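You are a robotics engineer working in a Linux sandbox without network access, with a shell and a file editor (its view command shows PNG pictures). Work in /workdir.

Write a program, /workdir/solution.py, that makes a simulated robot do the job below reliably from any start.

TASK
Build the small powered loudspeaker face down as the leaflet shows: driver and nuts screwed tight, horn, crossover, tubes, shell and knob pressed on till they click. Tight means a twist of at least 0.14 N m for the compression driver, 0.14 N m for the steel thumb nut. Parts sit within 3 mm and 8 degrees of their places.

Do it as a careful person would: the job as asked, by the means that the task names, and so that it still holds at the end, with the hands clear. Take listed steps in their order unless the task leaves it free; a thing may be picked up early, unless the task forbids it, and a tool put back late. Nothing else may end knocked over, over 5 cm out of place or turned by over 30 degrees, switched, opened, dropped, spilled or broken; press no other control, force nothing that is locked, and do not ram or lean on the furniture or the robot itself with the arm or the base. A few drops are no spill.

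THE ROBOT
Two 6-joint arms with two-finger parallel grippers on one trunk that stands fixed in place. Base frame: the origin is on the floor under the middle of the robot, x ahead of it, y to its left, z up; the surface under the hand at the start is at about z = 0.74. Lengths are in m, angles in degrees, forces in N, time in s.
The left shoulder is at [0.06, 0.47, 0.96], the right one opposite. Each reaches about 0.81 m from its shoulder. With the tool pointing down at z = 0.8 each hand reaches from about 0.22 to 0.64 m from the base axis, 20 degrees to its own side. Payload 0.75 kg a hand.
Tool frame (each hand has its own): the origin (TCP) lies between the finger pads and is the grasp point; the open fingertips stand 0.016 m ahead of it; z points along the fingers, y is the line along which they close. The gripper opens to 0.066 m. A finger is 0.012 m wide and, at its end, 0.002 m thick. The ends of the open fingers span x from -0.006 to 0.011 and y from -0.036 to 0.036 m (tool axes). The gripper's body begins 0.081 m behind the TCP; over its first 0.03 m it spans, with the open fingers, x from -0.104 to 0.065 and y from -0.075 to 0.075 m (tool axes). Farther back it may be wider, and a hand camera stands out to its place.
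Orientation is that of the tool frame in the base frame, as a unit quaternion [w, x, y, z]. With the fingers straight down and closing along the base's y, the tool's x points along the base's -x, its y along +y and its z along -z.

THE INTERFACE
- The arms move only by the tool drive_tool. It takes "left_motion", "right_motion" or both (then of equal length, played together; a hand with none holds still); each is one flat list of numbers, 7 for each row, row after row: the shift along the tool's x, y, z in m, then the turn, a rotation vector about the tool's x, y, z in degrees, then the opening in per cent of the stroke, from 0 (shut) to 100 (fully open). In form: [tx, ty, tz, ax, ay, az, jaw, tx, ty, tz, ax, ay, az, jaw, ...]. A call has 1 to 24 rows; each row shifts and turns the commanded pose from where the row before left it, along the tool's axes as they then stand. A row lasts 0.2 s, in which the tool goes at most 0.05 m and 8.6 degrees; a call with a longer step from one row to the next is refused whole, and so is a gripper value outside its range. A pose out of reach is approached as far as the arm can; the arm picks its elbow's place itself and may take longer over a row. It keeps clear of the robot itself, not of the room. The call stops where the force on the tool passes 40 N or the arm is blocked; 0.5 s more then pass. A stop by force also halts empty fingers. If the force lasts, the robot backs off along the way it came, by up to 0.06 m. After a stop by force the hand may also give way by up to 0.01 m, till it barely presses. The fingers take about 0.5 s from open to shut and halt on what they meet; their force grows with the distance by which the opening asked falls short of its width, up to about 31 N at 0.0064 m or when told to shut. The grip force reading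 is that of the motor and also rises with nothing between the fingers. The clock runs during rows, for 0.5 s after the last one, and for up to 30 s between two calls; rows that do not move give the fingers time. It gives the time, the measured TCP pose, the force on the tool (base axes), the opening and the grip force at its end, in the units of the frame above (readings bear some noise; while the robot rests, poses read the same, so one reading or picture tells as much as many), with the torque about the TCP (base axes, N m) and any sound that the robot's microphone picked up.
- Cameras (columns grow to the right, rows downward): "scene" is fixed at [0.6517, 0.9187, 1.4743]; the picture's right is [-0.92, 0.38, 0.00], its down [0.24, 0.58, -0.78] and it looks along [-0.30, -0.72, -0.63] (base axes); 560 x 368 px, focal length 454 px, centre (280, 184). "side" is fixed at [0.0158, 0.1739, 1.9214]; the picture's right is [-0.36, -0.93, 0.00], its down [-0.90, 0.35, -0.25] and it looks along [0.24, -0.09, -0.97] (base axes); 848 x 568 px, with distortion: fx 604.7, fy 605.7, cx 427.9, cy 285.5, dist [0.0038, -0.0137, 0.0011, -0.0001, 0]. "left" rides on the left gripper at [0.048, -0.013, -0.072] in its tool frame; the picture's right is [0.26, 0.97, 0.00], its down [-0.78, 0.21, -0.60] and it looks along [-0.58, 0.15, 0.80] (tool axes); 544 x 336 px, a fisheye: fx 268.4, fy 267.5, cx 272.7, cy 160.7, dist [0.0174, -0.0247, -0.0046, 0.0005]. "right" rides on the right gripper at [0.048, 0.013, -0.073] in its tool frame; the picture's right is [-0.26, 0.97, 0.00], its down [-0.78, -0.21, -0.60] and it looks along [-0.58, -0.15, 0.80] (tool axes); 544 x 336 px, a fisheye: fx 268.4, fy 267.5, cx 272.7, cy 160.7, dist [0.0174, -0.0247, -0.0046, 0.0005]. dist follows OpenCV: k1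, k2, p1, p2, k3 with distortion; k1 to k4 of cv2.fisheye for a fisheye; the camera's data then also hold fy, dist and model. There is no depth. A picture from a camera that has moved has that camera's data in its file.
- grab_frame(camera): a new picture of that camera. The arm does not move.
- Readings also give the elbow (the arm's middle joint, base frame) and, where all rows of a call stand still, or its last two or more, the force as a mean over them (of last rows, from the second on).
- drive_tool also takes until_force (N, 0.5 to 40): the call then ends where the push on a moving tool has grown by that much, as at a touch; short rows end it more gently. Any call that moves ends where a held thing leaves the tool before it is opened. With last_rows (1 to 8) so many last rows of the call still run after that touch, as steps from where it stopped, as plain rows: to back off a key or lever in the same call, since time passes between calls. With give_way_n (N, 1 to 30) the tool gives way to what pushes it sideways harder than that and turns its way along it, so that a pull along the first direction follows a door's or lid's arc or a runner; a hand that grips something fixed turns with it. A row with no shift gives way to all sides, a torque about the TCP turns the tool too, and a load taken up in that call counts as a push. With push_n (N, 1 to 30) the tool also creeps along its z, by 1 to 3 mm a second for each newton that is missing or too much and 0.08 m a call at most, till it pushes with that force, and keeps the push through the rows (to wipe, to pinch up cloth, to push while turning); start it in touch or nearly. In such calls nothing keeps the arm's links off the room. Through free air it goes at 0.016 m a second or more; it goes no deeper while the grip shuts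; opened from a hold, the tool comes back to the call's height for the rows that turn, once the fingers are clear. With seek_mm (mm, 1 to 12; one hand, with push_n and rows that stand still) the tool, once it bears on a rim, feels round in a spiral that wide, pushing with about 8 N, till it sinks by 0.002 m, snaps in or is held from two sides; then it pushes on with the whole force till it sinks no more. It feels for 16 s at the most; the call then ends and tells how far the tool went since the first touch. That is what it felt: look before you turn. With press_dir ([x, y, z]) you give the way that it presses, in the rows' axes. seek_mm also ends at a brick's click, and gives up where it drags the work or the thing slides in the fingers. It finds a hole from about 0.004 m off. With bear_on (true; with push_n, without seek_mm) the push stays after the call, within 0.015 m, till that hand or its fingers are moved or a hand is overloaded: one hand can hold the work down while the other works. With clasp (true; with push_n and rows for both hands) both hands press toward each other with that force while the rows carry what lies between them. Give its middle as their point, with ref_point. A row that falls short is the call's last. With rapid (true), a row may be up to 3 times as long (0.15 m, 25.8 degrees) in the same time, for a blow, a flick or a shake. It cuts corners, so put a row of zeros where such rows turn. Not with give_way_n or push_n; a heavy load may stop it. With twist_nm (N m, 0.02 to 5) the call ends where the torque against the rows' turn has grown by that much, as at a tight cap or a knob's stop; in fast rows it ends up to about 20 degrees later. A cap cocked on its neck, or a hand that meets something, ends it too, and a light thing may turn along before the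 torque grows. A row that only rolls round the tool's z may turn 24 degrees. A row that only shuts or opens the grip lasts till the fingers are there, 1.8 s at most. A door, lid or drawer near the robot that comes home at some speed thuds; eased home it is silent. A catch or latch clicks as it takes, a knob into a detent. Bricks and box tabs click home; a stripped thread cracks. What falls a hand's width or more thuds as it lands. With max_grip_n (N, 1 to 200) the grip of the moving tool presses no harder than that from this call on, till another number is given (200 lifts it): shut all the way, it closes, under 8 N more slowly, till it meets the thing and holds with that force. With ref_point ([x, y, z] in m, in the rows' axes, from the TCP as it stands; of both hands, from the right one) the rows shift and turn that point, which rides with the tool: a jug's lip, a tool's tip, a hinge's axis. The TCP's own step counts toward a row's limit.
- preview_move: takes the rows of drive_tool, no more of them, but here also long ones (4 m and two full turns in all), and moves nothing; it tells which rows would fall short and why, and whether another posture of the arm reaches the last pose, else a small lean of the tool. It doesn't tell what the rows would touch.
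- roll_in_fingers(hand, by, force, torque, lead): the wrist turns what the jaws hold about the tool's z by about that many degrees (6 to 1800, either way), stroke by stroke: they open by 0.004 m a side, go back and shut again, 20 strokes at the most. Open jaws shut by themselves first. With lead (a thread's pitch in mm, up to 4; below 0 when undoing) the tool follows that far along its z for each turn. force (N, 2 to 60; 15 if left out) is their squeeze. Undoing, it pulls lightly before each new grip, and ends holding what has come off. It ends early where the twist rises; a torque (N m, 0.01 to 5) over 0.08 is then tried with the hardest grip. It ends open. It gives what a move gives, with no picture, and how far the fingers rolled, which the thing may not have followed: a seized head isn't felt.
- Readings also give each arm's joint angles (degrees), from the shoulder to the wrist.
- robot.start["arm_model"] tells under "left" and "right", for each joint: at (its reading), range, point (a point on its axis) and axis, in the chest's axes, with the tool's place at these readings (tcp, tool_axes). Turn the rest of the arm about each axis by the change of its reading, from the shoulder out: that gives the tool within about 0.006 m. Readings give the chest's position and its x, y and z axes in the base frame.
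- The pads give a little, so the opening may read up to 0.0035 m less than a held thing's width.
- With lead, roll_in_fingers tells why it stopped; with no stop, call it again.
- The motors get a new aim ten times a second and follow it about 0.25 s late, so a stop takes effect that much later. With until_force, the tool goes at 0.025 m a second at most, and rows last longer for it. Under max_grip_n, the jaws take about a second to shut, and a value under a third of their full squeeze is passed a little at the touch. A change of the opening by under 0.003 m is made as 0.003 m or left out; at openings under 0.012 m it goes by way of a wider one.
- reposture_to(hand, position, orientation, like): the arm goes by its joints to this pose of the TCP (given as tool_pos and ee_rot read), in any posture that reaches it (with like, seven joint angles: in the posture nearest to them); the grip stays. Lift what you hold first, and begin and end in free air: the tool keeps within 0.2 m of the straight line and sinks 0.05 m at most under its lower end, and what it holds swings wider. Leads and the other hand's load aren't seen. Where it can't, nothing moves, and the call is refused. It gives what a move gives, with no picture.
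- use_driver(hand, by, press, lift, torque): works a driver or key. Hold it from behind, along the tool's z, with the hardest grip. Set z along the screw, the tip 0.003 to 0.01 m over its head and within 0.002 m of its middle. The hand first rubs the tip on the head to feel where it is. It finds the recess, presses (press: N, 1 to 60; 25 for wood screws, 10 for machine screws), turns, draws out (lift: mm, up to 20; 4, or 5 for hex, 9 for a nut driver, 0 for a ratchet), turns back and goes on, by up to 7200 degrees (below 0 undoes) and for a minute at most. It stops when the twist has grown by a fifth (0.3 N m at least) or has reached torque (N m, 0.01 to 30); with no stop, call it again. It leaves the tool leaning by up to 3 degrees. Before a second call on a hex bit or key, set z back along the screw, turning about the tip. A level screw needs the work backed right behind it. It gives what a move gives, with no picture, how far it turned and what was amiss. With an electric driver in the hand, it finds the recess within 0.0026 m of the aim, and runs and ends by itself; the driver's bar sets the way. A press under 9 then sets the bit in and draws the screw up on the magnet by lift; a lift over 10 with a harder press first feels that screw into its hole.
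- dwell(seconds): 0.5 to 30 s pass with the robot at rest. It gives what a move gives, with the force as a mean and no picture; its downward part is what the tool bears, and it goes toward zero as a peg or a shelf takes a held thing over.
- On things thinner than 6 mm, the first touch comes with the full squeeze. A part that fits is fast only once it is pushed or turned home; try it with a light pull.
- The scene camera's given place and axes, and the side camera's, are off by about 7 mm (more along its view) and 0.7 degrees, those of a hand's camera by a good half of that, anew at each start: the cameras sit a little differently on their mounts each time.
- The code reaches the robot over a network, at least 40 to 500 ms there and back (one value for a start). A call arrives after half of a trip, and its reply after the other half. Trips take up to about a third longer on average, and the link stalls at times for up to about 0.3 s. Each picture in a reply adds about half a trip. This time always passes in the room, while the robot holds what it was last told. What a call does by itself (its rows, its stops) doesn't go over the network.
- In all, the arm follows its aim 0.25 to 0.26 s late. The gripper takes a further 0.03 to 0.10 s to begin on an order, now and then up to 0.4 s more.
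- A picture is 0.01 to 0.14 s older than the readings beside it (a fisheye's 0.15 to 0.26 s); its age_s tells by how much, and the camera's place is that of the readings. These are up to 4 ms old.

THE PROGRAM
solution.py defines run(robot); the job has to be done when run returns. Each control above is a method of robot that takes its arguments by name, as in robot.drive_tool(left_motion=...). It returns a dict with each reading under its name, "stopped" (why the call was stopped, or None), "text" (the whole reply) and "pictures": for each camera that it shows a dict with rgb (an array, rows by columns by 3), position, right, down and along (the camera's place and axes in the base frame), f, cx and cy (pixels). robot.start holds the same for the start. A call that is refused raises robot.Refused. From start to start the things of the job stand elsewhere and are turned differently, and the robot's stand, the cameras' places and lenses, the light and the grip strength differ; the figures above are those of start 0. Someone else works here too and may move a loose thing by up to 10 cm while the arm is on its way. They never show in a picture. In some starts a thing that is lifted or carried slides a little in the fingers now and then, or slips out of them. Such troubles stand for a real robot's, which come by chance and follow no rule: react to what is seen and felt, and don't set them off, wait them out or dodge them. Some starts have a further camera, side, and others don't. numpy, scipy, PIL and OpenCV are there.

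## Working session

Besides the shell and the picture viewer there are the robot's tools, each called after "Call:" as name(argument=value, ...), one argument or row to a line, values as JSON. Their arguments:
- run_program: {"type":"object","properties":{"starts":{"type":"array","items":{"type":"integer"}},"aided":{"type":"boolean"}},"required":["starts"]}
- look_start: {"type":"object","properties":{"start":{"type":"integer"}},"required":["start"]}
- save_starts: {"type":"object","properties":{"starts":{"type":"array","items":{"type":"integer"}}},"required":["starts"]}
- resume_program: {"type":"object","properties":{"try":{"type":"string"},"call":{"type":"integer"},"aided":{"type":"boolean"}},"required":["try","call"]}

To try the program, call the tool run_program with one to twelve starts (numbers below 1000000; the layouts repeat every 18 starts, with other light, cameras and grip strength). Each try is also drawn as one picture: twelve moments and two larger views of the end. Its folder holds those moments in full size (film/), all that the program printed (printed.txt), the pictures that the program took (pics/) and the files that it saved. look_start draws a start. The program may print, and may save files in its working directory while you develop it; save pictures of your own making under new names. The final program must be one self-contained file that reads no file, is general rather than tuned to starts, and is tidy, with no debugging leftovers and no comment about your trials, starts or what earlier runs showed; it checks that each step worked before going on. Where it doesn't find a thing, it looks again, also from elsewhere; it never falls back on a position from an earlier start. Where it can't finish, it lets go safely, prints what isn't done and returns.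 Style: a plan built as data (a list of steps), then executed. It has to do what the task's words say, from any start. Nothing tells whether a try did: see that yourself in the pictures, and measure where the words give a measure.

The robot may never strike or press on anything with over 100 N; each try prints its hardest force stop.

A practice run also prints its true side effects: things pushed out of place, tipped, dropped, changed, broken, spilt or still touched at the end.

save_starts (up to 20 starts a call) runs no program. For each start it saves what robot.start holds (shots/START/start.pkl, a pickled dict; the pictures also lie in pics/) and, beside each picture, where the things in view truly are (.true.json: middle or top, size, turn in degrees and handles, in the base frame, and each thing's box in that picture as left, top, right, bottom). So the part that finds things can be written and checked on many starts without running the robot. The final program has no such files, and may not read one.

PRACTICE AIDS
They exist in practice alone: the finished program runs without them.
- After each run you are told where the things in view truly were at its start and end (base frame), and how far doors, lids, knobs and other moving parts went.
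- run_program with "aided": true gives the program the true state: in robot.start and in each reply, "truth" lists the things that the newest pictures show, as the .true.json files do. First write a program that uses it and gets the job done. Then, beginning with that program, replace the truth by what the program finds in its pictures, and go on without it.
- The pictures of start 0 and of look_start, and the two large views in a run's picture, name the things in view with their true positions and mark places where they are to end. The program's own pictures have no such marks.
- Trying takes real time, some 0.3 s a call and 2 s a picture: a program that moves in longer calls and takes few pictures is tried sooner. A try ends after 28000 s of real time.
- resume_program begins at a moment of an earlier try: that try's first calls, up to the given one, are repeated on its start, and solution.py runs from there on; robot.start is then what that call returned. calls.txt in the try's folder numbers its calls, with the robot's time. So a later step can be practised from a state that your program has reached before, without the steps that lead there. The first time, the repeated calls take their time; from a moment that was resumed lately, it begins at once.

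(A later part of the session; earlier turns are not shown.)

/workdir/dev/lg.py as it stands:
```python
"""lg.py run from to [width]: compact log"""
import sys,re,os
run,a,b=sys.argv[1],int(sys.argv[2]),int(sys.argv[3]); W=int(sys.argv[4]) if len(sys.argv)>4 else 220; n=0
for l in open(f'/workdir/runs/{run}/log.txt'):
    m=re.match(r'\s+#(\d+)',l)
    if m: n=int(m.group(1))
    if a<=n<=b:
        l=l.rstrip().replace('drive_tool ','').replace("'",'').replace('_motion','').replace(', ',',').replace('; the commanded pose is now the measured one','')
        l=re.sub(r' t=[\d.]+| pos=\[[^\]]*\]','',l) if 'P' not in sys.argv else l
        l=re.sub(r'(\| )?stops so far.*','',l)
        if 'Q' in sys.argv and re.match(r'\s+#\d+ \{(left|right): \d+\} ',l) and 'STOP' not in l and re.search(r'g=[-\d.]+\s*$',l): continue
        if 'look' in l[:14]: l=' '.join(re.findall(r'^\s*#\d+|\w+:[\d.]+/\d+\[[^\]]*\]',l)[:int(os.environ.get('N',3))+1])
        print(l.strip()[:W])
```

Call:
run_program(
  starts=[54,55,56,57,58,59,60,61,62,67],
  aided=true,
)

```text
start 54: the program ran to its end; ended at 2511 s after 1329 calls; force stops 0; side effects: none; picture: runs/023_start54/film.png
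truly, at the start (base frame, m): speaker baffle middle [0.44, 0.08, 0.759], turned -90.0 degrees; woofer middle [0.499, -0.163, 0.768], turned -98.0 degrees; amplifier plate middle [0.428, -0.381, 0.756], turned 11.0 degrees; tweeter horn middle [0.287, 0.001, 0.762], turned 94.0 degrees; compression driver middle [0.276, -0.227, 0.754], turned -90.0 degrees; crossover board middle [0.23, -0.354, 0.75], turned 18.0 degrees; red port tube middle [0.364, -0.188, 0.753], turned 53.0 degrees; red port tube middle [0.238, -0.1, 0.753], turned 46.0 degrees; rear shell middle [0.428, 0.454, 0.795], turned 120.0 degrees; steel thumb nut middle [0.233, 0.337, 0.751], turned 60.0 degrees; steel thumb nut middle [0.225, 0.105, 0.751], turned -33.0 degrees; steel thumb nut middle [0.323, -0.1, 0.751], turned -102.0 degrees; steel thumb nut middle [0.611, 0.05, 0.751], turned 173.0 degrees; yellow volume knob middle [0.288, 0.207, 0.748], turned -124.0 degrees
truly, at the end (base frame, m): speaker baffle middle [0.424, 0.165, 0.759], turned -64.0 degrees; woofer middle [0.394, 0.226, 0.788], turned 26.0 degrees; amplifier plate middle [0.424, 0.167, 0.859], turned -65.0 degrees; tweeter horn middle [0.462, 0.086, 0.783], turned 116.0 degrees; compression driver middle [0.462, 0.086, 0.81], turned 88.0 degrees; crossover board middle [0.434, 0.144, 0.775], turned -64.0 degrees; red port tube middle [0.525, 0.103, 0.788], turned -151.0 degrees; red port tube middle [0.409, 0.048, 0.788], turned 132.0 degrees; rear shell middle [0.43, 0.152, 0.815], turned -65.0 degrees; steel thumb nut middle [0.391, 0.235, 0.868], turned 125.0 degrees; steel thumb nut middle [0.328, 0.25, 0.775], turned 53.0 degrees; steel thumb nut middle [0.461, 0.203, 0.775], turned -20.0 degrees; steel thumb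 nut middle [0.33, 0.755, 0.75], turned 30.0 degrees; yellow volume knob middle [0.291, 0.275, 0.748], turned -103.0 degrees
truly, parts that move: bench power supply amps knob turns from 0 (shut) to 270 (open) degrees: 0 at the start, 0 to 0 on the way, 0 at the end; bench power supply volts knob turns from 0 (shut) to 270 (open) degrees: 0 at the start, 0 to 0 on the way, 0 at the end; power button slides from 0 (shut) to 2 (open) mm: -0 at the start, -0 to -0 on the way, -0 at the end
woofer: the woofer slipped out of the fingers
first woofer nut: the nut slipped out of the fingers
first woofer nut: the nut slipped out of the fingers
second port tube: the tube slipped out of the fingers
second plate nut: a nut is missing
second plate nut: a nut is missing
second plate nut: the nut is not where it was
second plate nut: the fingers did not close on the nut
second plate nut: the nut is not where it was
second plate nut: the fingers did not close on the nut
second plate nut: the fingers did not close on the nut
second plate nut: the nut is not where it was
crash

start 55: the program ran to its end; ended at 3156 s after 1783 calls; force stops 0; side effects: sp knob is still touched; picture: runs/023_start55/film.png
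truly, at the start (base frame, m): speaker baffle middle [0.44, 0.03, 0.759], turned -90.0 degrees; woofer middle [0.509, -0.199, 0.768], turned -97.0 degrees; amplifier plate middle [0.556, -0.378, 0.756], turned -14.0 degrees; tweeter horn middle [0.366, -0.191, 0.762], turned -158.0 degrees; compression driver middle [0.297, -0.333, 0.754], turned -109.0 degrees; crossover board middle [0.283, -0.468, 0.75], turned -180.0 degrees; red port tube middle [0.26, -0.208, 0.753], turned -155.0 degrees; red port tube middle [0.231, -0.045, 0.753], turned 16.0 degrees; rear shell middle [0.439, 0.389, 0.795], turned 110.0 degrees; steel thumb nut middle [0.279, 0.116, 0.751], turned 172.0 degrees; steel thumb nut middle [0.274, -0.134, 0.751], turned -17.0 degrees; steel thumb nut middle [0.303, -0.08, 0.751], turned 109.0 degrees; steel thumb nut middle [0.369, -0.297, 0.751], turned -109.0 degrees; yellow volume knob middle [0.215, -0.399, 0.748], turned 170.0 degrees; leaflet middle [0.716, 0.031, 0.873], turned -93.0 degrees
truly, at the end (base frame, m): speaker baffle middle [0.37, 0.027, 0.759], turned -80.0 degrees; woofer middle [0.359, 0.095, 0.788], turned -80.0 degrees; amplifier plate middle [0.37, 0.028, 0.859], turned -81.0 degrees; tweeter horn middle [0.384, -0.06, 0.783], turned -80.0 degrees; compression driver middle [0.384, -0.06, 0.81], turned -85.0 degrees; crossover board middle [0.374, 0.003, 0.775], turned 100.0 degrees; red port tube middle [0.323, -0.082, 0.788], turned 73.0 degrees; red port tube middle [0.449, -0.061, 0.788], turned 133.0 degrees; rear shell middle [0.372, 0.012, 0.815], turned -80.0 degrees; steel thumb nut middle [0.357, 0.103, 0.868], turned -30.0 degrees; steel thumb nut middle [0.416, 0.053, 0.775], turned -152.0 degrees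; steel thumb nut middle [0.301, 0.135, 0.775], turned 178.0 degrees; steel thumb nut middle [0.383, -0.049, 0.868], turned -27.0 degrees; yellow volume knob middle [0.403, -0.003, 0.882], turned 97.0 degrees; leaflet middle [0.716, 0.031, 0.873], turned -93.0 degrees
truly, parts that move: bench power supply amps knob turns from 0 (shut) to 270 (open) degrees: 0 at the start, 0 to 0 on the way, 0 at the end; bench power supply volts knob turns from 0 (shut) to 270 (open) degrees: 0 at the start, 0 to 0 on the way, 0 at the end; power button slides from 0 (shut) to 2 (open) mm: -0 at the start, -0 to -0 on the way, -0 at the end
first port tube: the tube slipped out of the fingers
first port tube: the tube does not click
first port tube: the tube slipped out of the fingers
second port tube: the tube slipped out of the fingers
volume knob: the knob slipped out of the fingers
volume knob: the knob does not go in
volume knob: the knob slipped out of the fingers
volume knob: the knob does not go in
volume knob: the knob does not go in
volume knob: the knob does not go in
volume knob: the knob is not where it was
volume knob: the knob does not go in
crash

start 56: the program ran to its end; ended at 2245 s after 1093 calls; force stops 0; side effects: sp tube is still touched; picture: runs/023_start56/film.png
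truly, at the start (base frame, m): speaker baffle middle [0.5, 0.069, 0.759], turned -91.0 degrees; woofer middle [0.55, -0.16, 0.768], turned -87.0 degrees; amplifier plate middle [0.635, -0.361, 0.756], turned -168.0 degrees; tweeter horn middle [0.387, -0.139, 0.762], turned -86.0 degrees; compression driver middle [0.371, -0.297, 0.754], turned -139.0 degrees; crossover board middle [0.401, -0.423, 0.75], turned -99.0 degrees; red port tube middle [0.247, 0.205, 0.753], turned 17.0 degrees; red port tube middle [0.306, 0.065, 0.753], turned -73.0 degrees; rear shell middle [0.517, 0.45, 0.795], turned -180.0 degrees; steel thumb nut middle [0.296, -0.006, 0.751], turned -39.0 degrees; steel thumb nut middle [0.33, 0.241, 0.751], turned -101.0 degrees; steel thumb nut middle [0.454, 0.302, 0.751], turned -29.0 degrees; steel thumb nut middle [0.329, 0.342, 0.751], turned 172.0 degrees; yellow volume knob middle [0.369, 0.071, 0.748], turned -51.0 degrees; leaflet middle [0.773, 0.095, 0.873], turned -79.0 degrees
truly, at the end (base frame, m): 
truly, parts that move: bench power supply amps knob turns from 0 (shut) to 270 (open) degrees: 0 at the start, 0 to 0 on the way, 0 at the end; bench power supply volts knob turns from 0 (shut) to 270 (open) degrees: 0 at the start, 0 to 0 on the way, 0 at the end; power button slides from 0 (shut) to 2 (open) mm: -0 at the start, -0 to -0 on the way, -0 at the end
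woofer: the knob slipped out of the fingers
second port tube: the tube slipped out of the fingers
second port tube: a tube is missing
second port tube: a tube is missing
second port tube: a tube is missing
second port tube: a tube is missing
second port tube: a tube is missing
second port tube: a tube is missing
second port tube: a tube is missing
crash

start 57: the program ran to its end; ended at 1314 s after 766 calls; force stops 0; side effects: sp tube is still touched; picture: runs/023_start57/film.png
truly, at the start (base frame, m): speaker baffle middle [0.505, 0.046, 0.759], turned -84.0 degrees; woofer middle [0.578, -0.21, 0.768], turned -85.0 degrees; amplifier plate middle [0.587, -0.415, 0.756], turned 105.0 degrees; tweeter horn middle [0.447, -0.199, 0.762], turned -80.0 degrees; compression driver middle [0.344, -0.31, 0.754], turned 80.0 degrees; crossover board middle [0.407, -0.502, 0.75], turned -120.0 degrees; red port tube middle [0.354, 0.046, 0.753], turned -27.0 degrees; red port tube middle [0.282, -0.04, 0.753], turned -101.0 degrees; rear shell middle [0.428, 0.361, 0.795], turned -2.0 degrees; steel thumb nut middle [0.275, 0.083, 0.751], turned 138.0 degrees; steel thumb nut middle [0.296, 0.195, 0.751], turned 164.0 degrees; steel thumb nut middle [0.309, -0.107, 0.751], turned 106.0 degrees; steel thumb nut middle [0.331, -0.162, 0.751], turned 162.0 degrees; yellow volume knob middle [0.348, -0.22, 0.748], turned -84.0 degrees; leaflet middle [0.765, 0.131, 0.873], turned -88.0 degrees
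truly, at the end (base frame, m): speaker baffle middle [0.409, 0.031, 0.759], turned -65.0 degrees; woofer middle [0.38, 0.093, 0.788], turned -65.0 degrees; amplifier plate middle [0.587, -0.415, 0.756], turned 105.0 degrees; tweeter horn middle [0.445, -0.049, 0.783], turned -65.0 degrees; compression driver middle [0.445, -0.049, 0.81], turned -145.0 degrees; crossover board middle [0.419, 0.009, 0.775], turned 115.0 degrees; red port tube middle [0.498, -0.005, 0.776], turned 40.0 degrees; red port tube middle [0.515, -0.032, 0.97], turned 9.0 degrees; rear shell middle [0.428, 0.361, 0.795], turned -2.0 degrees; steel thumb nut middle [0.446, 0.068, 0.775], turned -115.0 degrees; steel thumb nut middle [0.296, 0.195, 0.751], turned 164.0 degrees; steel thumb nut middle [0.309, -0.107, 0.751], turned 106.0 degrees; steel thumb nut middle [0.314, 0.117, 0.775], turned -142.0 degrees; yellow volume knob middle [0.348, -0.22, 0.748], turned -84.0 degrees; leaflet middle [0.765, 0.131, 0.873], turned -88.0 degrees
truly, parts that move: bench power supply amps knob turns from 0 (shut) to 270 (open) degrees: 0 at the start, 0 to 0 on the way, 0 at the end; bench power supply volts knob turns from 0 (shut) to 270 (open) degrees: 0 at the start, 0 to 0 on the way, 0 at the end; power button slides from 0 (shut) to 2 (open) mm: -0 at the start, -0 to -0 on the way, -0 at the end
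woofer: the tube is not where it was
first port tube: the tube does not click
first port tube: the tube is not where it was
first port tube: there is no place to set the tube down
first port tube: there is no place to set the tube down
first port tube: there is no place to set the tube down
first port tube: there is no place to set the tube down
first port tube: there is no place to set the tube down
first port tube: there is no place to set the tube down
crash

start 58: the program ran to its end; ended at 2228 s after 1082 calls; force stops 0; side effects: none; picture: runs/023_start58/film.png
truly, at the start (base frame, m): speaker baffle middle [0.49, 0.13, 0.759], turned -90.0 degrees; woofer middle [0.545, -0.112, 0.768], turned -79.0 degrees; amplifier plate middle [0.536, -0.322, 0.756], turned 165.0 degrees; tweeter horn middle [0.412, -0.101, 0.762], turned 14.0 degrees; compression driver middle [0.289, -0.094, 0.754], turned -97.0 degrees; crossover board middle [0.379, -0.273, 0.75], turned 20.0 degrees; red port tube middle [0.298, -0.251, 0.753], turned 78.0 degrees; red port tube middle [0.333, -0.404, 0.753], turned 46.0 degrees; rear shell middle [0.474, 0.511, 0.795], turned 77.0 degrees; steel thumb nut middle [0.337, 0.278, 0.751], turned -114.0 degrees; steel thumb nut middle [0.304, 0.091, 0.751], turned 121.0 degrees; steel thumb nut middle [0.345, -0.066, 0.751], turned 89.0 degrees; steel thumb nut middle [0.285, -0.162, 0.751], turned -6.0 degrees; yellow volume knob middle [0.356, 0.15, 0.748], turned -1.0 degrees
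truly, at the end (base frame, m): speaker baffle middle [0.397, 0.021, 0.759], turned -70.0 degrees; woofer middle [0.374, 0.085, 0.788], turned 20.0 degrees; amplifier plate middle [0.396, 0.021, 0.859], turned -70.0 degrees; tweeter horn middle [0.427, -0.062, 0.783], turned 110.0 degrees; compression driver middle [0.427, -0.062, 0.81], turned -105.0 degrees; crossover board middle [0.405, -0.002, 0.775], turned 110.0 degrees; red port tube middle [0.492, -0.051, 0.788], turned -162.0 degrees; red port tube middle [0.371, -0.095, 0.788], turned 64.0 degrees; rear shell middle [0.402, 0.007, 0.815], turned -70.0 degrees; steel thumb nut middle [0.438, 0.055, 0.775], turned 34.0 degrees; steel thumb nut middle [0.37, 0.093, 0.868], turned 60.0 degrees; steel thumb nut middle [0.424, -0.052, 0.868], turned -88.0 degrees; steel thumb nut middle [0.309, 0.114, 0.775], turned 173.0 degrees; yellow volume knob middle [0.433, -0.004, 0.868], turned 80.0 degrees
truly, parts that move: bench power supply amps knob turns from 0 (shut) to 270 (open) degrees: 0 at the start, 0 to 0 on the way, 0 at the end; bench power supply volts knob turns from 0 (shut) to 270 (open) degrees: 0 at the start, 0 to 0 on the way, 0 at the end; power button slides from 0 (shut) to 2 (open) mm: -0 at the start, -0 to -0 on the way, -0 at the end
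finished

start 59: the program ran to its end; ended at 3333 s after 1727 calls; force stops 0; side effects: none; picture: runs/023_start59/film.png
truly, at the start (base frame, m): speaker baffle middle [0.608, 0.085, 0.759], turned -95.0 degrees; woofer middle [0.639, -0.161, 0.768], turned -85.0 degrees; amplifier plate middle [0.7, -0.376, 0.756], turned 146.0 degrees; tweeter horn middle [0.506, -0.206, 0.762], turned -80.0 degrees; compression driver middle [0.505, -0.304, 0.754], turned -114.0 degrees; crossover board middle [0.521, -0.412, 0.75], turned -97.0 degrees; red port tube middle [0.433, -0.041, 0.753], turned 121.0 degrees; red port tube middle [0.507, -0.478, 0.753], turned 64.0 degrees; rear shell middle [0.575, 0.462, 0.795], turned -94.0 degrees; steel thumb nut middle [0.404, 0.111, 0.751], turned -34.0 degrees; steel thumb nut middle [0.471, 0.101, 0.751], turned 177.0 degrees; steel thumb nut middle [0.454, 0.198, 0.751], turned 131.0 degrees; steel thumb nut middle [0.391, 0.159, 0.751], turned -140.0 degrees; yellow volume knob middle [0.481, -0.127, 0.748], turned 63.0 degrees
truly, at the end (base frame, m): speaker baffle middle [0.479, -0.129, 0.759], turned -76.0 degrees; woofer middle [0.463, -0.063, 0.788], turned 14.0 degrees; amplifier plate middle [0.7, -0.376, 0.756], turned 146.0 degrees; tweeter horn middle [0.5, -0.215, 0.783], turned -76.0 degrees; compression driver middle [0.5, -0.215, 0.81], turned -113.0 degrees; crossover board middle [0.485, -0.153, 0.775], turned -76.0 degrees; red port tube middle [0.441, -0.242, 0.788], turned 23.0 degrees; red port tube middle [0.565, -0.211, 0.788], turned -133.0 degrees; rear shell middle [0.491, -0.123, 0.815], turned -76.0 degrees; steel thumb nut middle [0.413, -0.435, 0.751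], turned 117.0 degrees; steel thumb nut middle [0.372, 0.128, 0.751], turned 73.0 degrees; steel thumb nut middle [0.402, -0.027, 0.775], turned 20.0 degrees; steel thumb nut middle [0.523, -0.1, 0.775], turned -33.0 degrees; yellow volume knob middle [0.577, -0.313, 0.748], turned 155.0 degrees; bench power supply volts knob middle [0.93, -0.456, 0.814], turned to 0.0 degrees (shut 0.0, open 270.0); power button middle [0.936, -0.453, 0.769], slid to -0.0 (shut 0.0, open 0.002)
truly, parts that move: bench power supply amps knob turns from 0 (shut) to 270 (open) degrees: 0 at the start, 0 to 0 on the way, 0 at the end; bench power supply volts knob turns from 0 (shut) to 270 (open) degrees: 0 at the start, 0 to 0 on the way, 0 at the end; power button slides from 0 (shut) to 2 (open) mm: -0 at the start, -0 to -0 on the way, -0 at the end
woofer: the tube slipped out of the fingers
woofer: the knob is not where it was
woofer: the knob slipped out of the fingers
woofer: the woofer does not go in
woofer: the woofer slipped out of the fingers
woofer: the woofer is not where it was
woofer: a woofer is missing
second woofer nut: the nut slipped out of the fingers
crossover: the crossover slipped out of the fingers
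crossover: the crossover slipped out of the fingers
first port tube: the tube slipped out of the fingers
rear shell: the shell slipped out of the fingers
rear shell: the baffle is not to be seen
rear shell: the baffle is not to be seen
rear shell: the shell is not where it was
rear shell: a shell is missing
rear shell: the baffle is not to be seen
rear shell: the baffle is not to be seen
rear shell: the baffle is not to be seen
crash

start 60: the program ran to its end; ended at 2651 s after 1340 calls; force stops 0; side effects: none; picture: runs/023_start60/film.png
truly, at the start (base frame, m): speaker baffle middle [0.49, 0.13, 0.759], turned -90.0 degrees; woofer middle [0.544, -0.11, 0.768], turned -100.0 degrees; amplifier plate middle [0.632, -0.335, 0.756], turned 102.0 degrees; tweeter horn middle [0.409, -0.131, 0.762], turned -90.0 degrees; compression driver middle [0.309, -0.141, 0.754], turned 44.0 degrees; crossover board middle [0.411, -0.229, 0.75], turned -99.0 degrees; red port tube middle [0.342, -0.037, 0.753], turned 87.0 degrees; red port tube middle [0.418, -0.322, 0.753], turned 85.0 degrees; rear shell middle [0.491, 0.517, 0.795], turned 65.0 degrees; steel thumb nut middle [0.288, 0.213, 0.751], turned -173.0 degrees; steel thumb nut middle [0.307, 0.164, 0.751], turned -101.0 degrees; steel thumb nut middle [0.267, 0.167, 0.751], turned -97.0 degrees; steel thumb nut middle [0.295, 0.119, 0.751], turned -179.0 degrees; yellow volume knob middle [0.314, 0.063, 0.748], turned -28.0 degrees
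truly, at the end (base frame, m): speaker baffle middle [0.356, -0.045, 0.759], turned -92.0 degrees; woofer middle [0.359, 0.024, 0.788], turned -2.0 degrees; amplifier plate middle [0.357, -0.044, 0.859], turned -92.0 degrees; tweeter horn middle [0.353, -0.133, 0.783], turned -92.0 degrees; compression driver middle [0.353, -0.133, 0.81], turned -64.0 degrees; crossover board middle [0.355, -0.069, 0.775], turned -92.0 degrees; red port tube middle [0.288, -0.142, 0.788], turned 2.0 degrees; red port tube middle [0.416, -0.147, 0.788], turned 109.0 degrees; rear shell middle [0.355, -0.06, 0.815], turned -92.0 degrees; steel thumb nut middle [0.353, -0.122, 0.868], turned -85.0 degrees; steel thumb nut middle [0.359, 0.032, 0.868], turned -148.0 degrees; steel thumb nut middle [0.31, 0.075, 0.775], turned -170.0 degrees; steel thumb nut middle [0.407, -0.029, 0.775], turned -85.0 degrees; yellow volume knob middle [0.381, -0.081, 0.868], turned -92.0 degrees
truly, parts that move: bench power supply amps knob turns from 0 (shut) to 270 (open) degrees: 0 at the start, 0 to 0 on the way, 0 at the end; bench power supply volts knob turns from 0 (shut) to 270 (open) degrees: 0 at the start, 0 to 0 on the way, 0 at the end; power button slides from 0 (shut) to 2 (open) mm: -0 at the start, -0 to -0 on the way, -0 at the end
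woofer: the horn slipped out of the fingers
second woofer nut: the hand has no room to turn the nut
horn: the horn slipped out of the fingers
compression driver: the driver slipped out of the fingers
first port tube: the tube slipped out of the fingers
amplifier plate: the amplifier does not go in
finished

start 61: the program ran to its end; ended at 2096 s after 1117 calls; force stops 0; side effects: none; picture: runs/023_start61/film.png
truly, at the start (base frame, m): speaker baffle middle [0.552, 0.135, 0.759], turned -96.0 degrees; woofer middle [0.605, -0.106, 0.768], turned -92.0 degrees; amplifier plate middle [0.602, -0.35, 0.756], turned 130.0 degrees; tweeter horn middle [0.46, -0.092, 0.762], turned 101.0 degrees; compression driver middle [0.323, 0.082, 0.754], turned -116.0 degrees; crossover board middle [0.412, -0.23, 0.75], turned -171.0 degrees; red port tube middle [0.358, -0.085, 0.753], turned 163.0 degrees; red port tube middle [0.401, -0.003, 0.753], turned -19.0 degrees; rear shell middle [0.441, 0.48, 0.795], turned -79.0 degrees; steel thumb nut middle [0.396, 0.081, 0.751], turned -64.0 degrees; steel thumb nut middle [0.409, 0.162, 0.751], turned -58.0 degrees; steel thumb nut middle [0.408, 0.204, 0.751], turned 6.0 degrees; steel thumb nut middle [0.343, 0.259, 0.751], turned -28.0 degrees; yellow volume knob middle [0.334, -0.147, 0.748], turned 97.0 degrees
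truly, at the end (base frame, m): speaker baffle middle [0.4, -0.032, 0.759], turned -89.0 degrees; woofer middle [0.4, 0.036, 0.788], turned -89.0 degrees; amplifier plate middle [0.602, -0.35, 0.756], turned 130.0 degrees; tweeter horn middle [0.402, -0.12, 0.783], turned 91.0 degrees; compression driver middle [0.402, -0.12, 0.81], turned -126.0 degrees; crossover board middle [0.401, -0.056, 0.775], turned -89.0 degrees; red port tube middle [0.338, -0.133, 0.788], turned 30.0 degrees; red port tube middle [0.466, -0.131, 0.788], turned -147.0 degrees; rear shell middle [0.385, 0.099, 0.814], turned -97.0 degrees; steel thumb nut middle [0.348, 0.085, 0.775], turned -108.0 degrees; steel thumb nut middle [0.45, -0.013, 0.775], turned 88.0 degrees; steel thumb nut middle [0.621, 0.449, 0.751], turned -55.0 degrees; steel thumb nut middle [0.398, 0.196, 0.75], turned 0.0 degrees; yellow volume knob middle [0.336, -0.222, 0.748], turned 126.0 degrees; leaflet middle [0.797, 0.039, 0.873], turned -90.0 degrees
truly, parts that move: bench power supply amps knob turns from 0 (shut) to 270 (open) degrees: 0 at the start, 0 to 0 on the way, 0 at the end; bench power supply volts knob turns from 0 (shut) to 270 (open) degrees: 0 at the start, 0 to 0 on the way, 0 at the end; power button slides from 0 (shut) to 2 (open) mm: -0 at the start, -0 to -0 on the way, -0 at the end
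rear shell: the knob is not where it was
rear shell: the shell slipped out of the fingers
rear shell: the nut slipped out of the fingers
rear shell: the shell slipped out of the fingers
rear shell: a shell is missing
rear shell: a shell is missing
rear shell: the baffle is not to be seen
rear shell: a shell is missing
crash

start 62: the program ran to its end; ended at 3281 s after 2001 calls; force stops 0; side effects: sp knob is still touched; picture: runs/023_start62/film.png
truly, at the start (base frame, m): speaker baffle middle [0.421, 0.038, 0.759], turned -85.0 degrees; woofer middle [0.523, -0.196, 0.768], turned -83.0 degrees; amplifier plate middle [0.579, -0.429, 0.756], turned -178.0 degrees; tweeter horn middle [0.371, -0.174, 0.762], turned 83.0 degrees; compression driver middle [0.278, -0.223, 0.754], turned -90.0 degrees; crossover board middle [0.337, -0.469, 0.75], turned -53.0 degrees; red port tube middle [0.376, -0.27, 0.753], turned -17.0 degrees; red port tube middle [0.253, -0.337, 0.753], turned -144.0 degrees; rear shell middle [0.472, 0.475, 0.795], turned 72.0 degrees; steel thumb nut middle [0.412, 0.246, 0.751], turned 126.0 degrees; steel thumb nut middle [0.275, 0.128, 0.751], turned -107.0 degrees; steel thumb nut middle [0.275, -0.117, 0.751], turned -29.0 degrees; steel thumb nut middle [0.258, -0.024, 0.751], turned 64.0 degrees; yellow volume knob middle [0.244, 0.076, 0.748], turned 172.0 degrees; leaflet middle [0.714, -0.047, 0.873], turned -91.0 degrees
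truly, at the end (base frame, m): speaker baffle middle [0.459, 0.265, 0.759], turned -65.0 degrees; woofer middle [0.43, 0.327, 0.788], turned 25.0 degrees; amplifier plate middle [0.459, 0.266, 0.859], turned -65.0 degrees; tweeter horn middle [0.496, 0.185, 0.783], turned 115.0 degrees; compression driver middle [0.496, 0.185, 0.81], turned 24.0 degrees; crossover board middle [0.469, 0.244, 0.775], turned 115.0 degrees; red port tube middle [0.443, 0.148, 0.788], turned 99.0 degrees; red port tube middle [0.559, 0.201, 0.788], turned -140.0 degrees; rear shell middle [0.465, 0.252, 0.815], turned -65.0 degrees; steel thumb nut middle [0.491, 0.195, 0.868], turned 146.0 degrees; steel thumb nut middle [0.497, 0.303, 0.775], turned 76.0 degrees; steel thumb nut middle [0.427, 0.335, 0.868], turned -36.0 degrees; steel thumb nut middle [0.365, 0.352, 0.775], turned 94.0 degrees; yellow volume knob middle [0.496, 0.245, 0.882], turned 160.0 degrees; leaflet middle [0.714, -0.047, 0.873], turned -91.0 degrees
truly, parts that move: bench power supply amps knob turns from 0 (shut) to 270 (open) degrees: 0 at the start, 0 to 0 on the way, 0 at the end; bench power supply volts knob turns from 0 (shut) to 270 (open) degrees: 0 at the start, 0 to 0 on the way, 0 at the end; power button slides from 0 (shut) to 2 (open) mm: -0 at the start, -0 to -0 on the way, -0 at the end
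first port tube: the tube does not click
second port tube: the tube does not click
second port tube: the tube slipped out of the fingers
second port tube: the tube slipped out of the fingers
second port tube: a tube is missing
second port tube: the tube does not click
first plate nut: the nut slipped out of the fingers
first plate nut: the fingers did not close on the nut
first plate nut: the fingers did not close on the baffle
second plate nut: a nut is missing
second plate nut: the nut is not where it was
second plate nut: a nut is missing
second plate nut: a nut is missing
volume knob: the knob does not go in
volume knob: the knob does not go in
volume knob: the knob does not go in
volume knob: there is no place to set the knob down
crash

start 67: the program ran to its end; ended at 1785 s after 1014 calls; force stops 0; side effects: none; picture: runs/023_start67/film.png
truly, at the start (base frame, m): speaker baffle middle [0.44, 0.08, 0.759], turned -90.0 degrees; woofer middle [0.503, -0.142, 0.768], turned -88.0 degrees; amplifier plate middle [0.485, -0.388, 0.756], turned -75.0 degrees; tweeter horn middle [0.373, -0.167, 0.762], turned -131.0 degrees; compression driver middle [0.302, -0.296, 0.754], turned -55.0 degrees; crossover board middle [0.222, -0.288, 0.75], turned -8.0 degrees; red port tube middle [0.238, 0.015, 0.753], turned 100.0 degrees; red port tube middle [0.346, -0.421, 0.753], turned 109.0 degrees; rear shell middle [0.356, 0.409, 0.795], turned -89.0 degrees; steel thumb nut middle [0.27, 0.122, 0.751], turned -104.0 degrees; steel thumb nut middle [0.305, 0.209, 0.751], turned -52.0 degrees; steel thumb nut middle [0.233, 0.079, 0.751], turned -54.0 degrees; steel thumb nut middle [0.303, -0.011, 0.751], turned -90.0 degrees;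 yellow volume knob middle [0.289, -0.162, 0.748], turned -96.0 degrees; leaflet middle [0.72, 0.101, 0.873], turned -79.0 degrees
truly, at the end (base frame, m): speaker baffle middle [0.42, -0.108, 0.759], turned -90.0 degrees; woofer middle [0.42, -0.04, 0.788], turned -90.0 degrees; amplifier plate middle [0.421, -0.107, 0.859], turned -91.0 degrees; tweeter horn middle [0.42, -0.196, 0.783], turned 90.0 degrees; compression driver middle [0.42, -0.196, 0.81], turned -2.0 degrees; crossover board middle [0.42, -0.132, 0.775], turned -91.0 degrees; red port tube middle [0.484, -0.208, 0.788], turned -133.0 degrees; red port tube middle [0.356, -0.207, 0.788], turned 45.0 degrees; rear shell middle [0.42, -0.123, 0.815], turned -90.0 degrees; steel thumb nut middle [0.371, 0.011, 0.775], turned 129.0 degrees; steel thumb nut middle [0.421, -0.031, 0.868], turned 87.0 degrees; steel thumb nut middle [0.42, -0.185, 0.868], turned 3.0 degrees; steel thumb nut middle [0.47, -0.09, 0.775], turned -1.0 degrees; yellow volume knob middle [0.446, -0.143, 0.868], turned 174.0 degrees
truly, parts that move: bench power supply amps knob turns from 0 (shut) to 270 (open) degrees: 0 at the start, 0 to 0 on the way, 0 at the end; bench power supply volts knob turns from 0 (shut) to 270 (open) degrees: 0 at the start, 0 to 0 on the way, 0 at the end; power button slides from 0 (shut) to 2 (open) mm: -0 at the start, -0 to -0 on the way, -0 at the end
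woofer: the horn slipped out of the fingers
compression driver: the driver slipped out of the fingers
first port tube: the tube slipped out of the fingers
finished
```

```bash
cd /workdir
for d in runs/023_*; do echo "== $d"; awk '/^SURVEY/{s=1} s&&/^(INJECTED|found|struck|TROUBLE)/' $d/log.txt | sed -E 's/np.float64\(([0-9]\.[0-9]{0,2})[0-9]*\)/\1/g; s/(\.[0-9])([,) ])/\2/g; s/^TROUBLE .* (the|a|there) (.*)/  ! \2/' | grep -v "! fingers$" | cut -c1-70 | uniq -c | sed 's/^ *1 //' | tr '\n' ';' | cut -c1-1500; echo; done
```

```text
== runs/023_start54
INJECTED DROP woofer (411,68,802) yaw 168 tilt 0.2;struck off nut [0.38];found woofer (406,59,760) yaw 74 tilt 0.0;found nut (237,336,740) yaw -0 tilt 0.0;INJECTED DROP nut (455,62,874) yaw -81 tilt 1.0;found nut (517,91,750) yaw -144 tilt 90.0;INJECTED DROP nut (348,669,781) yaw -70 tilt 20.8;found tube (280,-184,753) yaw 15 tilt 90.0;found nut (608,-29,740) yaw -0 tilt 0.0;struck off nut [0.01, 0.19];      2   ! nut is missing;found nut (336,30,855) yaw 0 tilt 0.0;  ! nut is not where it was;  ! nut;struck off nut [0.11, 0.16, 0.49];found nut (336,27,877) yaw 0 tilt 180.0;  ! nut is not where it was;struck off nut [0.27, 0.32, 0.37];found nut (340,27,877) yaw 0 tilt 180.0;      2   ! nut;struck off baffle [0.11, 0.20];found baffle (428,168,740) yaw -64 tilt 0.0;  ! nut is not where it was;

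== runs/023_start55
INJECTED DROP tube (480,-164,788) yaw 87 tilt 26.8;struck off knob [0.30, 0.43];found tube (479,-142,753) yaw 51 tilt 90.0;found knob (211,-402,740) yaw 0 tilt 0.0;  ! tube does not click;INJECTED DROP tube (461,-394,840) yaw 19 tilt 132.8;found tube (363,-334,753) yaw 45 tilt 90.0;INJECTED DROP tube (384,-278,802) yaw 60 tilt 45.6;found tube (410,-332,753) yaw 70 tilt 90.0;INJECTED DROP knob (380,-34,907) yaw -89 tilt 0.3;found knob (380,-15,855) yaw 0 tilt 0.0;  ! knob does not go in;INJECTED DROP knob (496,-182,903) yaw 33 tilt 0.3;found knob (495,-182,740) yaw -0 tilt 0.0;      3   ! knob does not go in;  ! knob is not where it was;  ! knob does not go in;

== runs/023_start56
INJECTED DROP knob (369,284,784) yaw -68 tilt 0.4;struck off tube [0.23];found knob (367,284,740) yaw -0 tilt 0.0;found tube (253,181,753) yaw 107 tilt 90.0;INJECTED DROP tube (320,-77,855) yaw 0 tilt 2.4;      7   ! tube is missing;

== runs/023_start57
  ! tube is not where it was;struck off tube [0.00, 0.00, 0.48];found tube (277,15,753) yaw 62 tilt 90.0;  ! tube does not click;  ! tube is not where it was;      6   ! tube down;

== runs/023_start58

== runs/023_start59
INJECTED DROP tube (441,-444,827) yaw -43 tilt 90.0;found tube (385,-498,753) yaw 131 tilt 90.0;  ! knob is not where it was;struck off knob [0.00, 0.00, 0.00];found knob (508,-79,740) yaw 0 tilt 0.0;INJECTED DROP knob (435,-190,798) yaw -12 tilt 2.3;found knob (437,-194,740) yaw -0 tilt 0.0;  ! woofer does not go in;INJECTED DROP woofer (597,-458,785) yaw -74 tilt 0.1;struck off driver [0.41];found woofer (594,-460,740) yaw 12 tilt 0.0;struck off woofer [0.34, 0.41];found woofer (594,-459,740) yaw 12 tilt 0.0;found driver (506,-305,740) yaw 0 tilt 0.0;  ! woofer is not where it was;struck off crossover [0.05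, 0.17, 0.37];struck off woofer [0.14, 0.17, 0.17];found woofer (594,-460,740) yaw 12 tilt 0.0;struck off woofer [0.34, 0.41];found woofer (594,-460,740) yaw 12 tilt 0.0;struck off woofer [0.33, 0.49];found woofer (595,-461,740) yaw 11 tilt 0.0;found crossover (518,-412,740) yaw 82 tilt 0.0;struck off woofer [0.27, 0.32, 0.34, 0.38];  ! woofer is missing;struck off crossover [0.16, 0.19, 0.43];found woofer (591,-459,760) yaw 12 tilt 0.0;found crossover (517,-412,740) yaw 82 tilt 0.0;INJECTED DROP nut (373,121,784) yaw 51 tilt 0.4;found nut (373,121,740) yaw 0 tilt 0.0;INJECTED DROP crossover (516,-406,813) yaw -95 tilt 0.2;found crossover (516,-407,740) yaw 84 tilt 0.0;INJECTED DROP crossover (504,-361,814) yaw -93 tilt 0.3;struck off tube [0.22, 0.39];found crossover (504,-361,740) yaw 86 tilt 0.0;found tube (383,-499,753) yaw 109 tilt 90.0;INJECTED DROP tube (535,-445,7

== runs/023_start60
INJECTED DROP horn (313,-307,800) yaw -9 tilt 0.6;struck off tube [0.07];found horn (313,-307,740) yaw 170 tilt 0.0;found tube (313,-35,753) yaw -2 tilt 90.0;  ! nut;found horn (297,-304,740) yaw 164 tilt 0.0;found driver (355,-241,740) yaw -0 tilt 0.0;INJECTED DROP tube (398,-300,865) yaw 170 tilt 87.5;found tube (405,-301,740) yaw 0 tilt 0.0;  ! amplifier does not go in;

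== runs/023_start61
  ! knob is not where it was;INJECTED DROP shell (431,475,853) yaw -79 tilt 1.0;struck off nut [0.07];found shell (374,460,740) yaw -75 tilt 0.0;found nut (518,409,750) yaw -23 tilt 90.0;struck off nut [0.05, 0.07];found nut (344,258,740) yaw 0 tilt 0.0;INJECTED DROP nut (455,250,830) yaw -27 tilt 0.1;found nut (425,284,740) yaw -0 tilt 0.0;struck off nut [0.39, 0.40];found nut (427,284,740) yaw -0 tilt 0.0;struck off nut [0.39, 0.40];found nut (427,284,740) yaw -0 tilt 0.0;struck off nut [0.33, 0.43];INJECTED DROP shell (386,161,840) yaw -83 tilt 0.2;struck off knob [0.29];found knob (339,-209,740) yaw -0 tilt 0.0;  ! shell is missing;struck off baffle [0.20, 0.34, 0.43];struck off knob [0.09];found shell (411,155,740) yaw -90 tilt 0.0;found baffle (407,11,740) yaw -92 tilt 0.0;found knob (340,-209,740) yaw -0 tilt 0.0;struck off shell [0.00, 0.01, 0.31];  ! shell is missing;struck off baffle [0.23, 0.29, 0.32];found shell (395,111,740) yaw -92 tilt 0.0;struck off shell [0.19];  ! baffle is not to be seen;found shell (398,113,740) yaw -93 tilt 0.0;found baffle (402,-33,740) yaw -89 tilt 0.0;struck off shell [0.09, 0.29];found shell (399,114,740) yaw -94 tilt 0.0;struck off shell [0.32];  ! shell is missing;

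== runs/023_start62
      2   ! tube does not click;INJECTED DROP tube (306,-44,856) yaw 17 tilt 156.1;found tube (189,-59,753) yaw 4 tilt 90.0;INJECTED DROP tube (236,-210,857) yaw 16 tilt 79.7;  ! tube is missing;found tube (180,-245,753) yaw 36 tilt 90.0;  ! tube does not click;INJECTED DROP nut (354,162,891) yaw -92 tilt 2.2;found nut (335,77,855) yaw -0 tilt 0.0;  ! nut;struck off baffle [0.33, 0.39, 0.41];struck off nut [0.27];found baffle (393,34,740) yaw -85 tilt 0.0;found nut (269,-115,740) yaw -0 tilt 0.0;  ! baffle;struck off nut [0.30];found nut (405,264,750) yaw 34 tilt 90.0;struck off nut [0.00, 0.02];found nut (502,-83,865) yaw -96 tilt 90.0;struck off nut [0.16, 0.34];  ! nut is missing;found nut (357,5,865) yaw -14 tilt 90.0;struck off baffle [0.17];found baffle (410,218,740) yaw -76 tilt 0.0;  ! nut is not where it was;struck off knob [0.00];struck off nut [0.01, 0.02, 0.06];found nut (808,200,750) yaw 12 tilt 90.0;found knob (277,303,751) yaw 167 tilt 90.0;struck off nut [0.01];struck off knob [0.35, 0.46];found nut (340,163,855) yaw 0 tilt 0.0;found knob (269,309,757) yaw 0 tilt 180.0;struck off nut [0.00, 0.02, 0.37];found nut (515,93,855) yaw -0 tilt 0.0;struck off nut [0.01, 0.22];  ! nut is missing;found nut (516,111,865) yaw -73 tilt 90.0;struck off nut [0.20, 0.28];found nut (539,106,877) yaw 90 tilt 180.0;struck off nut [0.13, 0.38];found nut (540,103,877) yaw 90 tilt 180.0;struck off nut [0.16, 0.48];  ! nut is missing;found nut (356,326,855) yaw 0 tilt 0.0;      3   

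== runs/023_start67
INJECTED DROP horn (338,-331,802) yaw -31 tilt 6.3;found horn (386,-357,740) yaw 11 tilt 0.0;INJECTED DROP driver (347,-262,816) yaw -8 tilt 3.7;found driver (375,-376,768) yaw -90 tilt 180.0;INJECTED DROP tube (352,-475,783) yaw -36 tilt 90.3;found tube (397,-508,753) yaw 144 tilt 90.0;
```

```bash
cd /workdir; grep -n -A60 -m1 "tube does not click" runs/023_start57/log.txt | grep -oE "#[0-9]+" | head -1; grep -n "TROUBLE" runs/023_start57/log.txt | head -4; N=2 python3 dev/lg.py 023_start57 690 752 170 Q | cut -c1-200
```

```text
#709
140:TROUBLE woofer the tube is not where it was
930:TROUBLE first port tube the tube does not click
986:TROUBLE first port tube the tube is not where it was
990:TROUBLE first port tube there is no place to set the tube down
#690 {left: 1,max_grip_n: 200} F=[0.1,0.1,-0.7] M=[0.02,0.01,0.04] w=0.0386 g=0.0
#692 baff:0.70/575[-4,-3,-0,-0d] cros:0.51/27[-4,-3,0,-0d]
inspect 0.79 [-0.1  0.1 -0.4 -0.2  1.6 -0. ]
press_on first port tube
#695 baff:0.78/318[-4,-3,-0,-0d] woof:0.81/109[-4,-3,-1,-0d]
pushed 8.0 0.0
pushed 13.0 -0.1
pushed 17.0 -0.2
pushed 21.0 -0.2
pushed 25.0 -0.5
pushed 28.0 -0.5
pushed 31.0 -0.6
#707 {right: 1,max_grip_n: 200} F=[0.2,-1.5,-0.4] M=[-0.01,-0.01,0.01] w=0.0661 g=0.0
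#708 baff:0.75/210[-4,-3,-0,-0d] woof:0.82/118[-4,-3,-1,-0d]
TROUBLE first port tube the tube does not click
release
take_stock _
#712 baff:0.76/258[-4,-3,-0,-0d] woof:0.83/164[-3,-3,-1,-0d]
#715 baff:0.78/333[-4,-3,-0,-0d] cros:0.69/80[-4,-3,0,-0d]
#718 baff:0.68/574[-4,-3,-0,-0d] woof:0.84/69[-3,-3,-1,-0d]
fit first port tube
carry Leg(left tube tilt 2 from (304.9,-47.8,753.3) yaw 168.8 tilt 90.0 to (378.9,522.3,753.3) yaw -140.0 tilt 90.0 cost 0.3 last=False)
#721 baff:0.79/728[-4,-3,-0,-0d] woof:0.70/66[-4,-3,-1,-0d]
#723 baff:0.78/877[-4,-3,-0,-0d] woof:0.56/32[-4,-3,-1,-0d]
#725 {left: 1,max_grip_n: 200} F=[-1.6,3.3,0.1] M=[0.0,-0.02,0.04] w=0.0258 g=32.6
#727 tube:0.61/232[-4,-2,1 tilt 90/90] baff:0.77/644[-4,-3,-0,-0d]
lay left (378.9,522.3,753.3) yaw -140.0 tilt 90.0
#730 tube:0.81/232[-3,2,1 tilt 90/90] shel:0.89/168[-3,-0,0,-0d]
#732 {left: 4,push_n: 2,press_dir: [0.0,0.02,1.0]} F=[-1.3,-0.4,0.2] M=[0.02,0.06,-0.06] w=0.0258 g=32.6
let_go: held vs anchor [ 1.6  0.   0.   0.  -0.1  0. ]
#733 {left: 1,max_grip_n: 200} F=[-1.7,-1.5,0.8] M=[0.0,-0.01,0.0] w=0.0389 g=0.1
#735 shel:0.84/222[-3,-1,0,-0d] tube:0.84/136[-3,2,0]
carry Leg(left tube tilt 42 from (378.8,522.3,753.3) yaw -139.8 tilt 90.0 to (506.5,-45.4,759.8) yaw -81.4 tilt 0.1 cost 12.0 last=True)
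#738 shel:0.92/90[-3,-1,0,-0d] tube:0.83/109[-3,2,0]
#740 shel:0.94/73[-3,-1,0,-0d] tube:0.85/167[-3,2,0]
#743 {left: 1,max_grip_n: 200} F=[-0.9,-0.8,0.3] M=[-0.04,0.0,-0.03] w=0.0258 g=33.0
#745 tube:0.85/206[-3,1,1 tilt 89/89] shel:0.96/119[-3,-1,0,-0d]
seat left first port tube (100.0,64.0,20.0) yaw -15.0 tilt 0.0
#748 tube:0.65/165[-4,-2,1 tilt 1/2] baff:0.87/20[-4,-3,-0,-0d]
#750 tube:0.48/140[-6,1,3 tilt 8/17] driv:0.77/125[-4,-3,-0]
#752 tube:0.01/22[-6,2,-10 tilt 3/90] baff:0.15/230[-1,-10,-0,-1d]
aligned? [-10.2  -6.6 -16.6  -1.3   2.6  -0.7]
```

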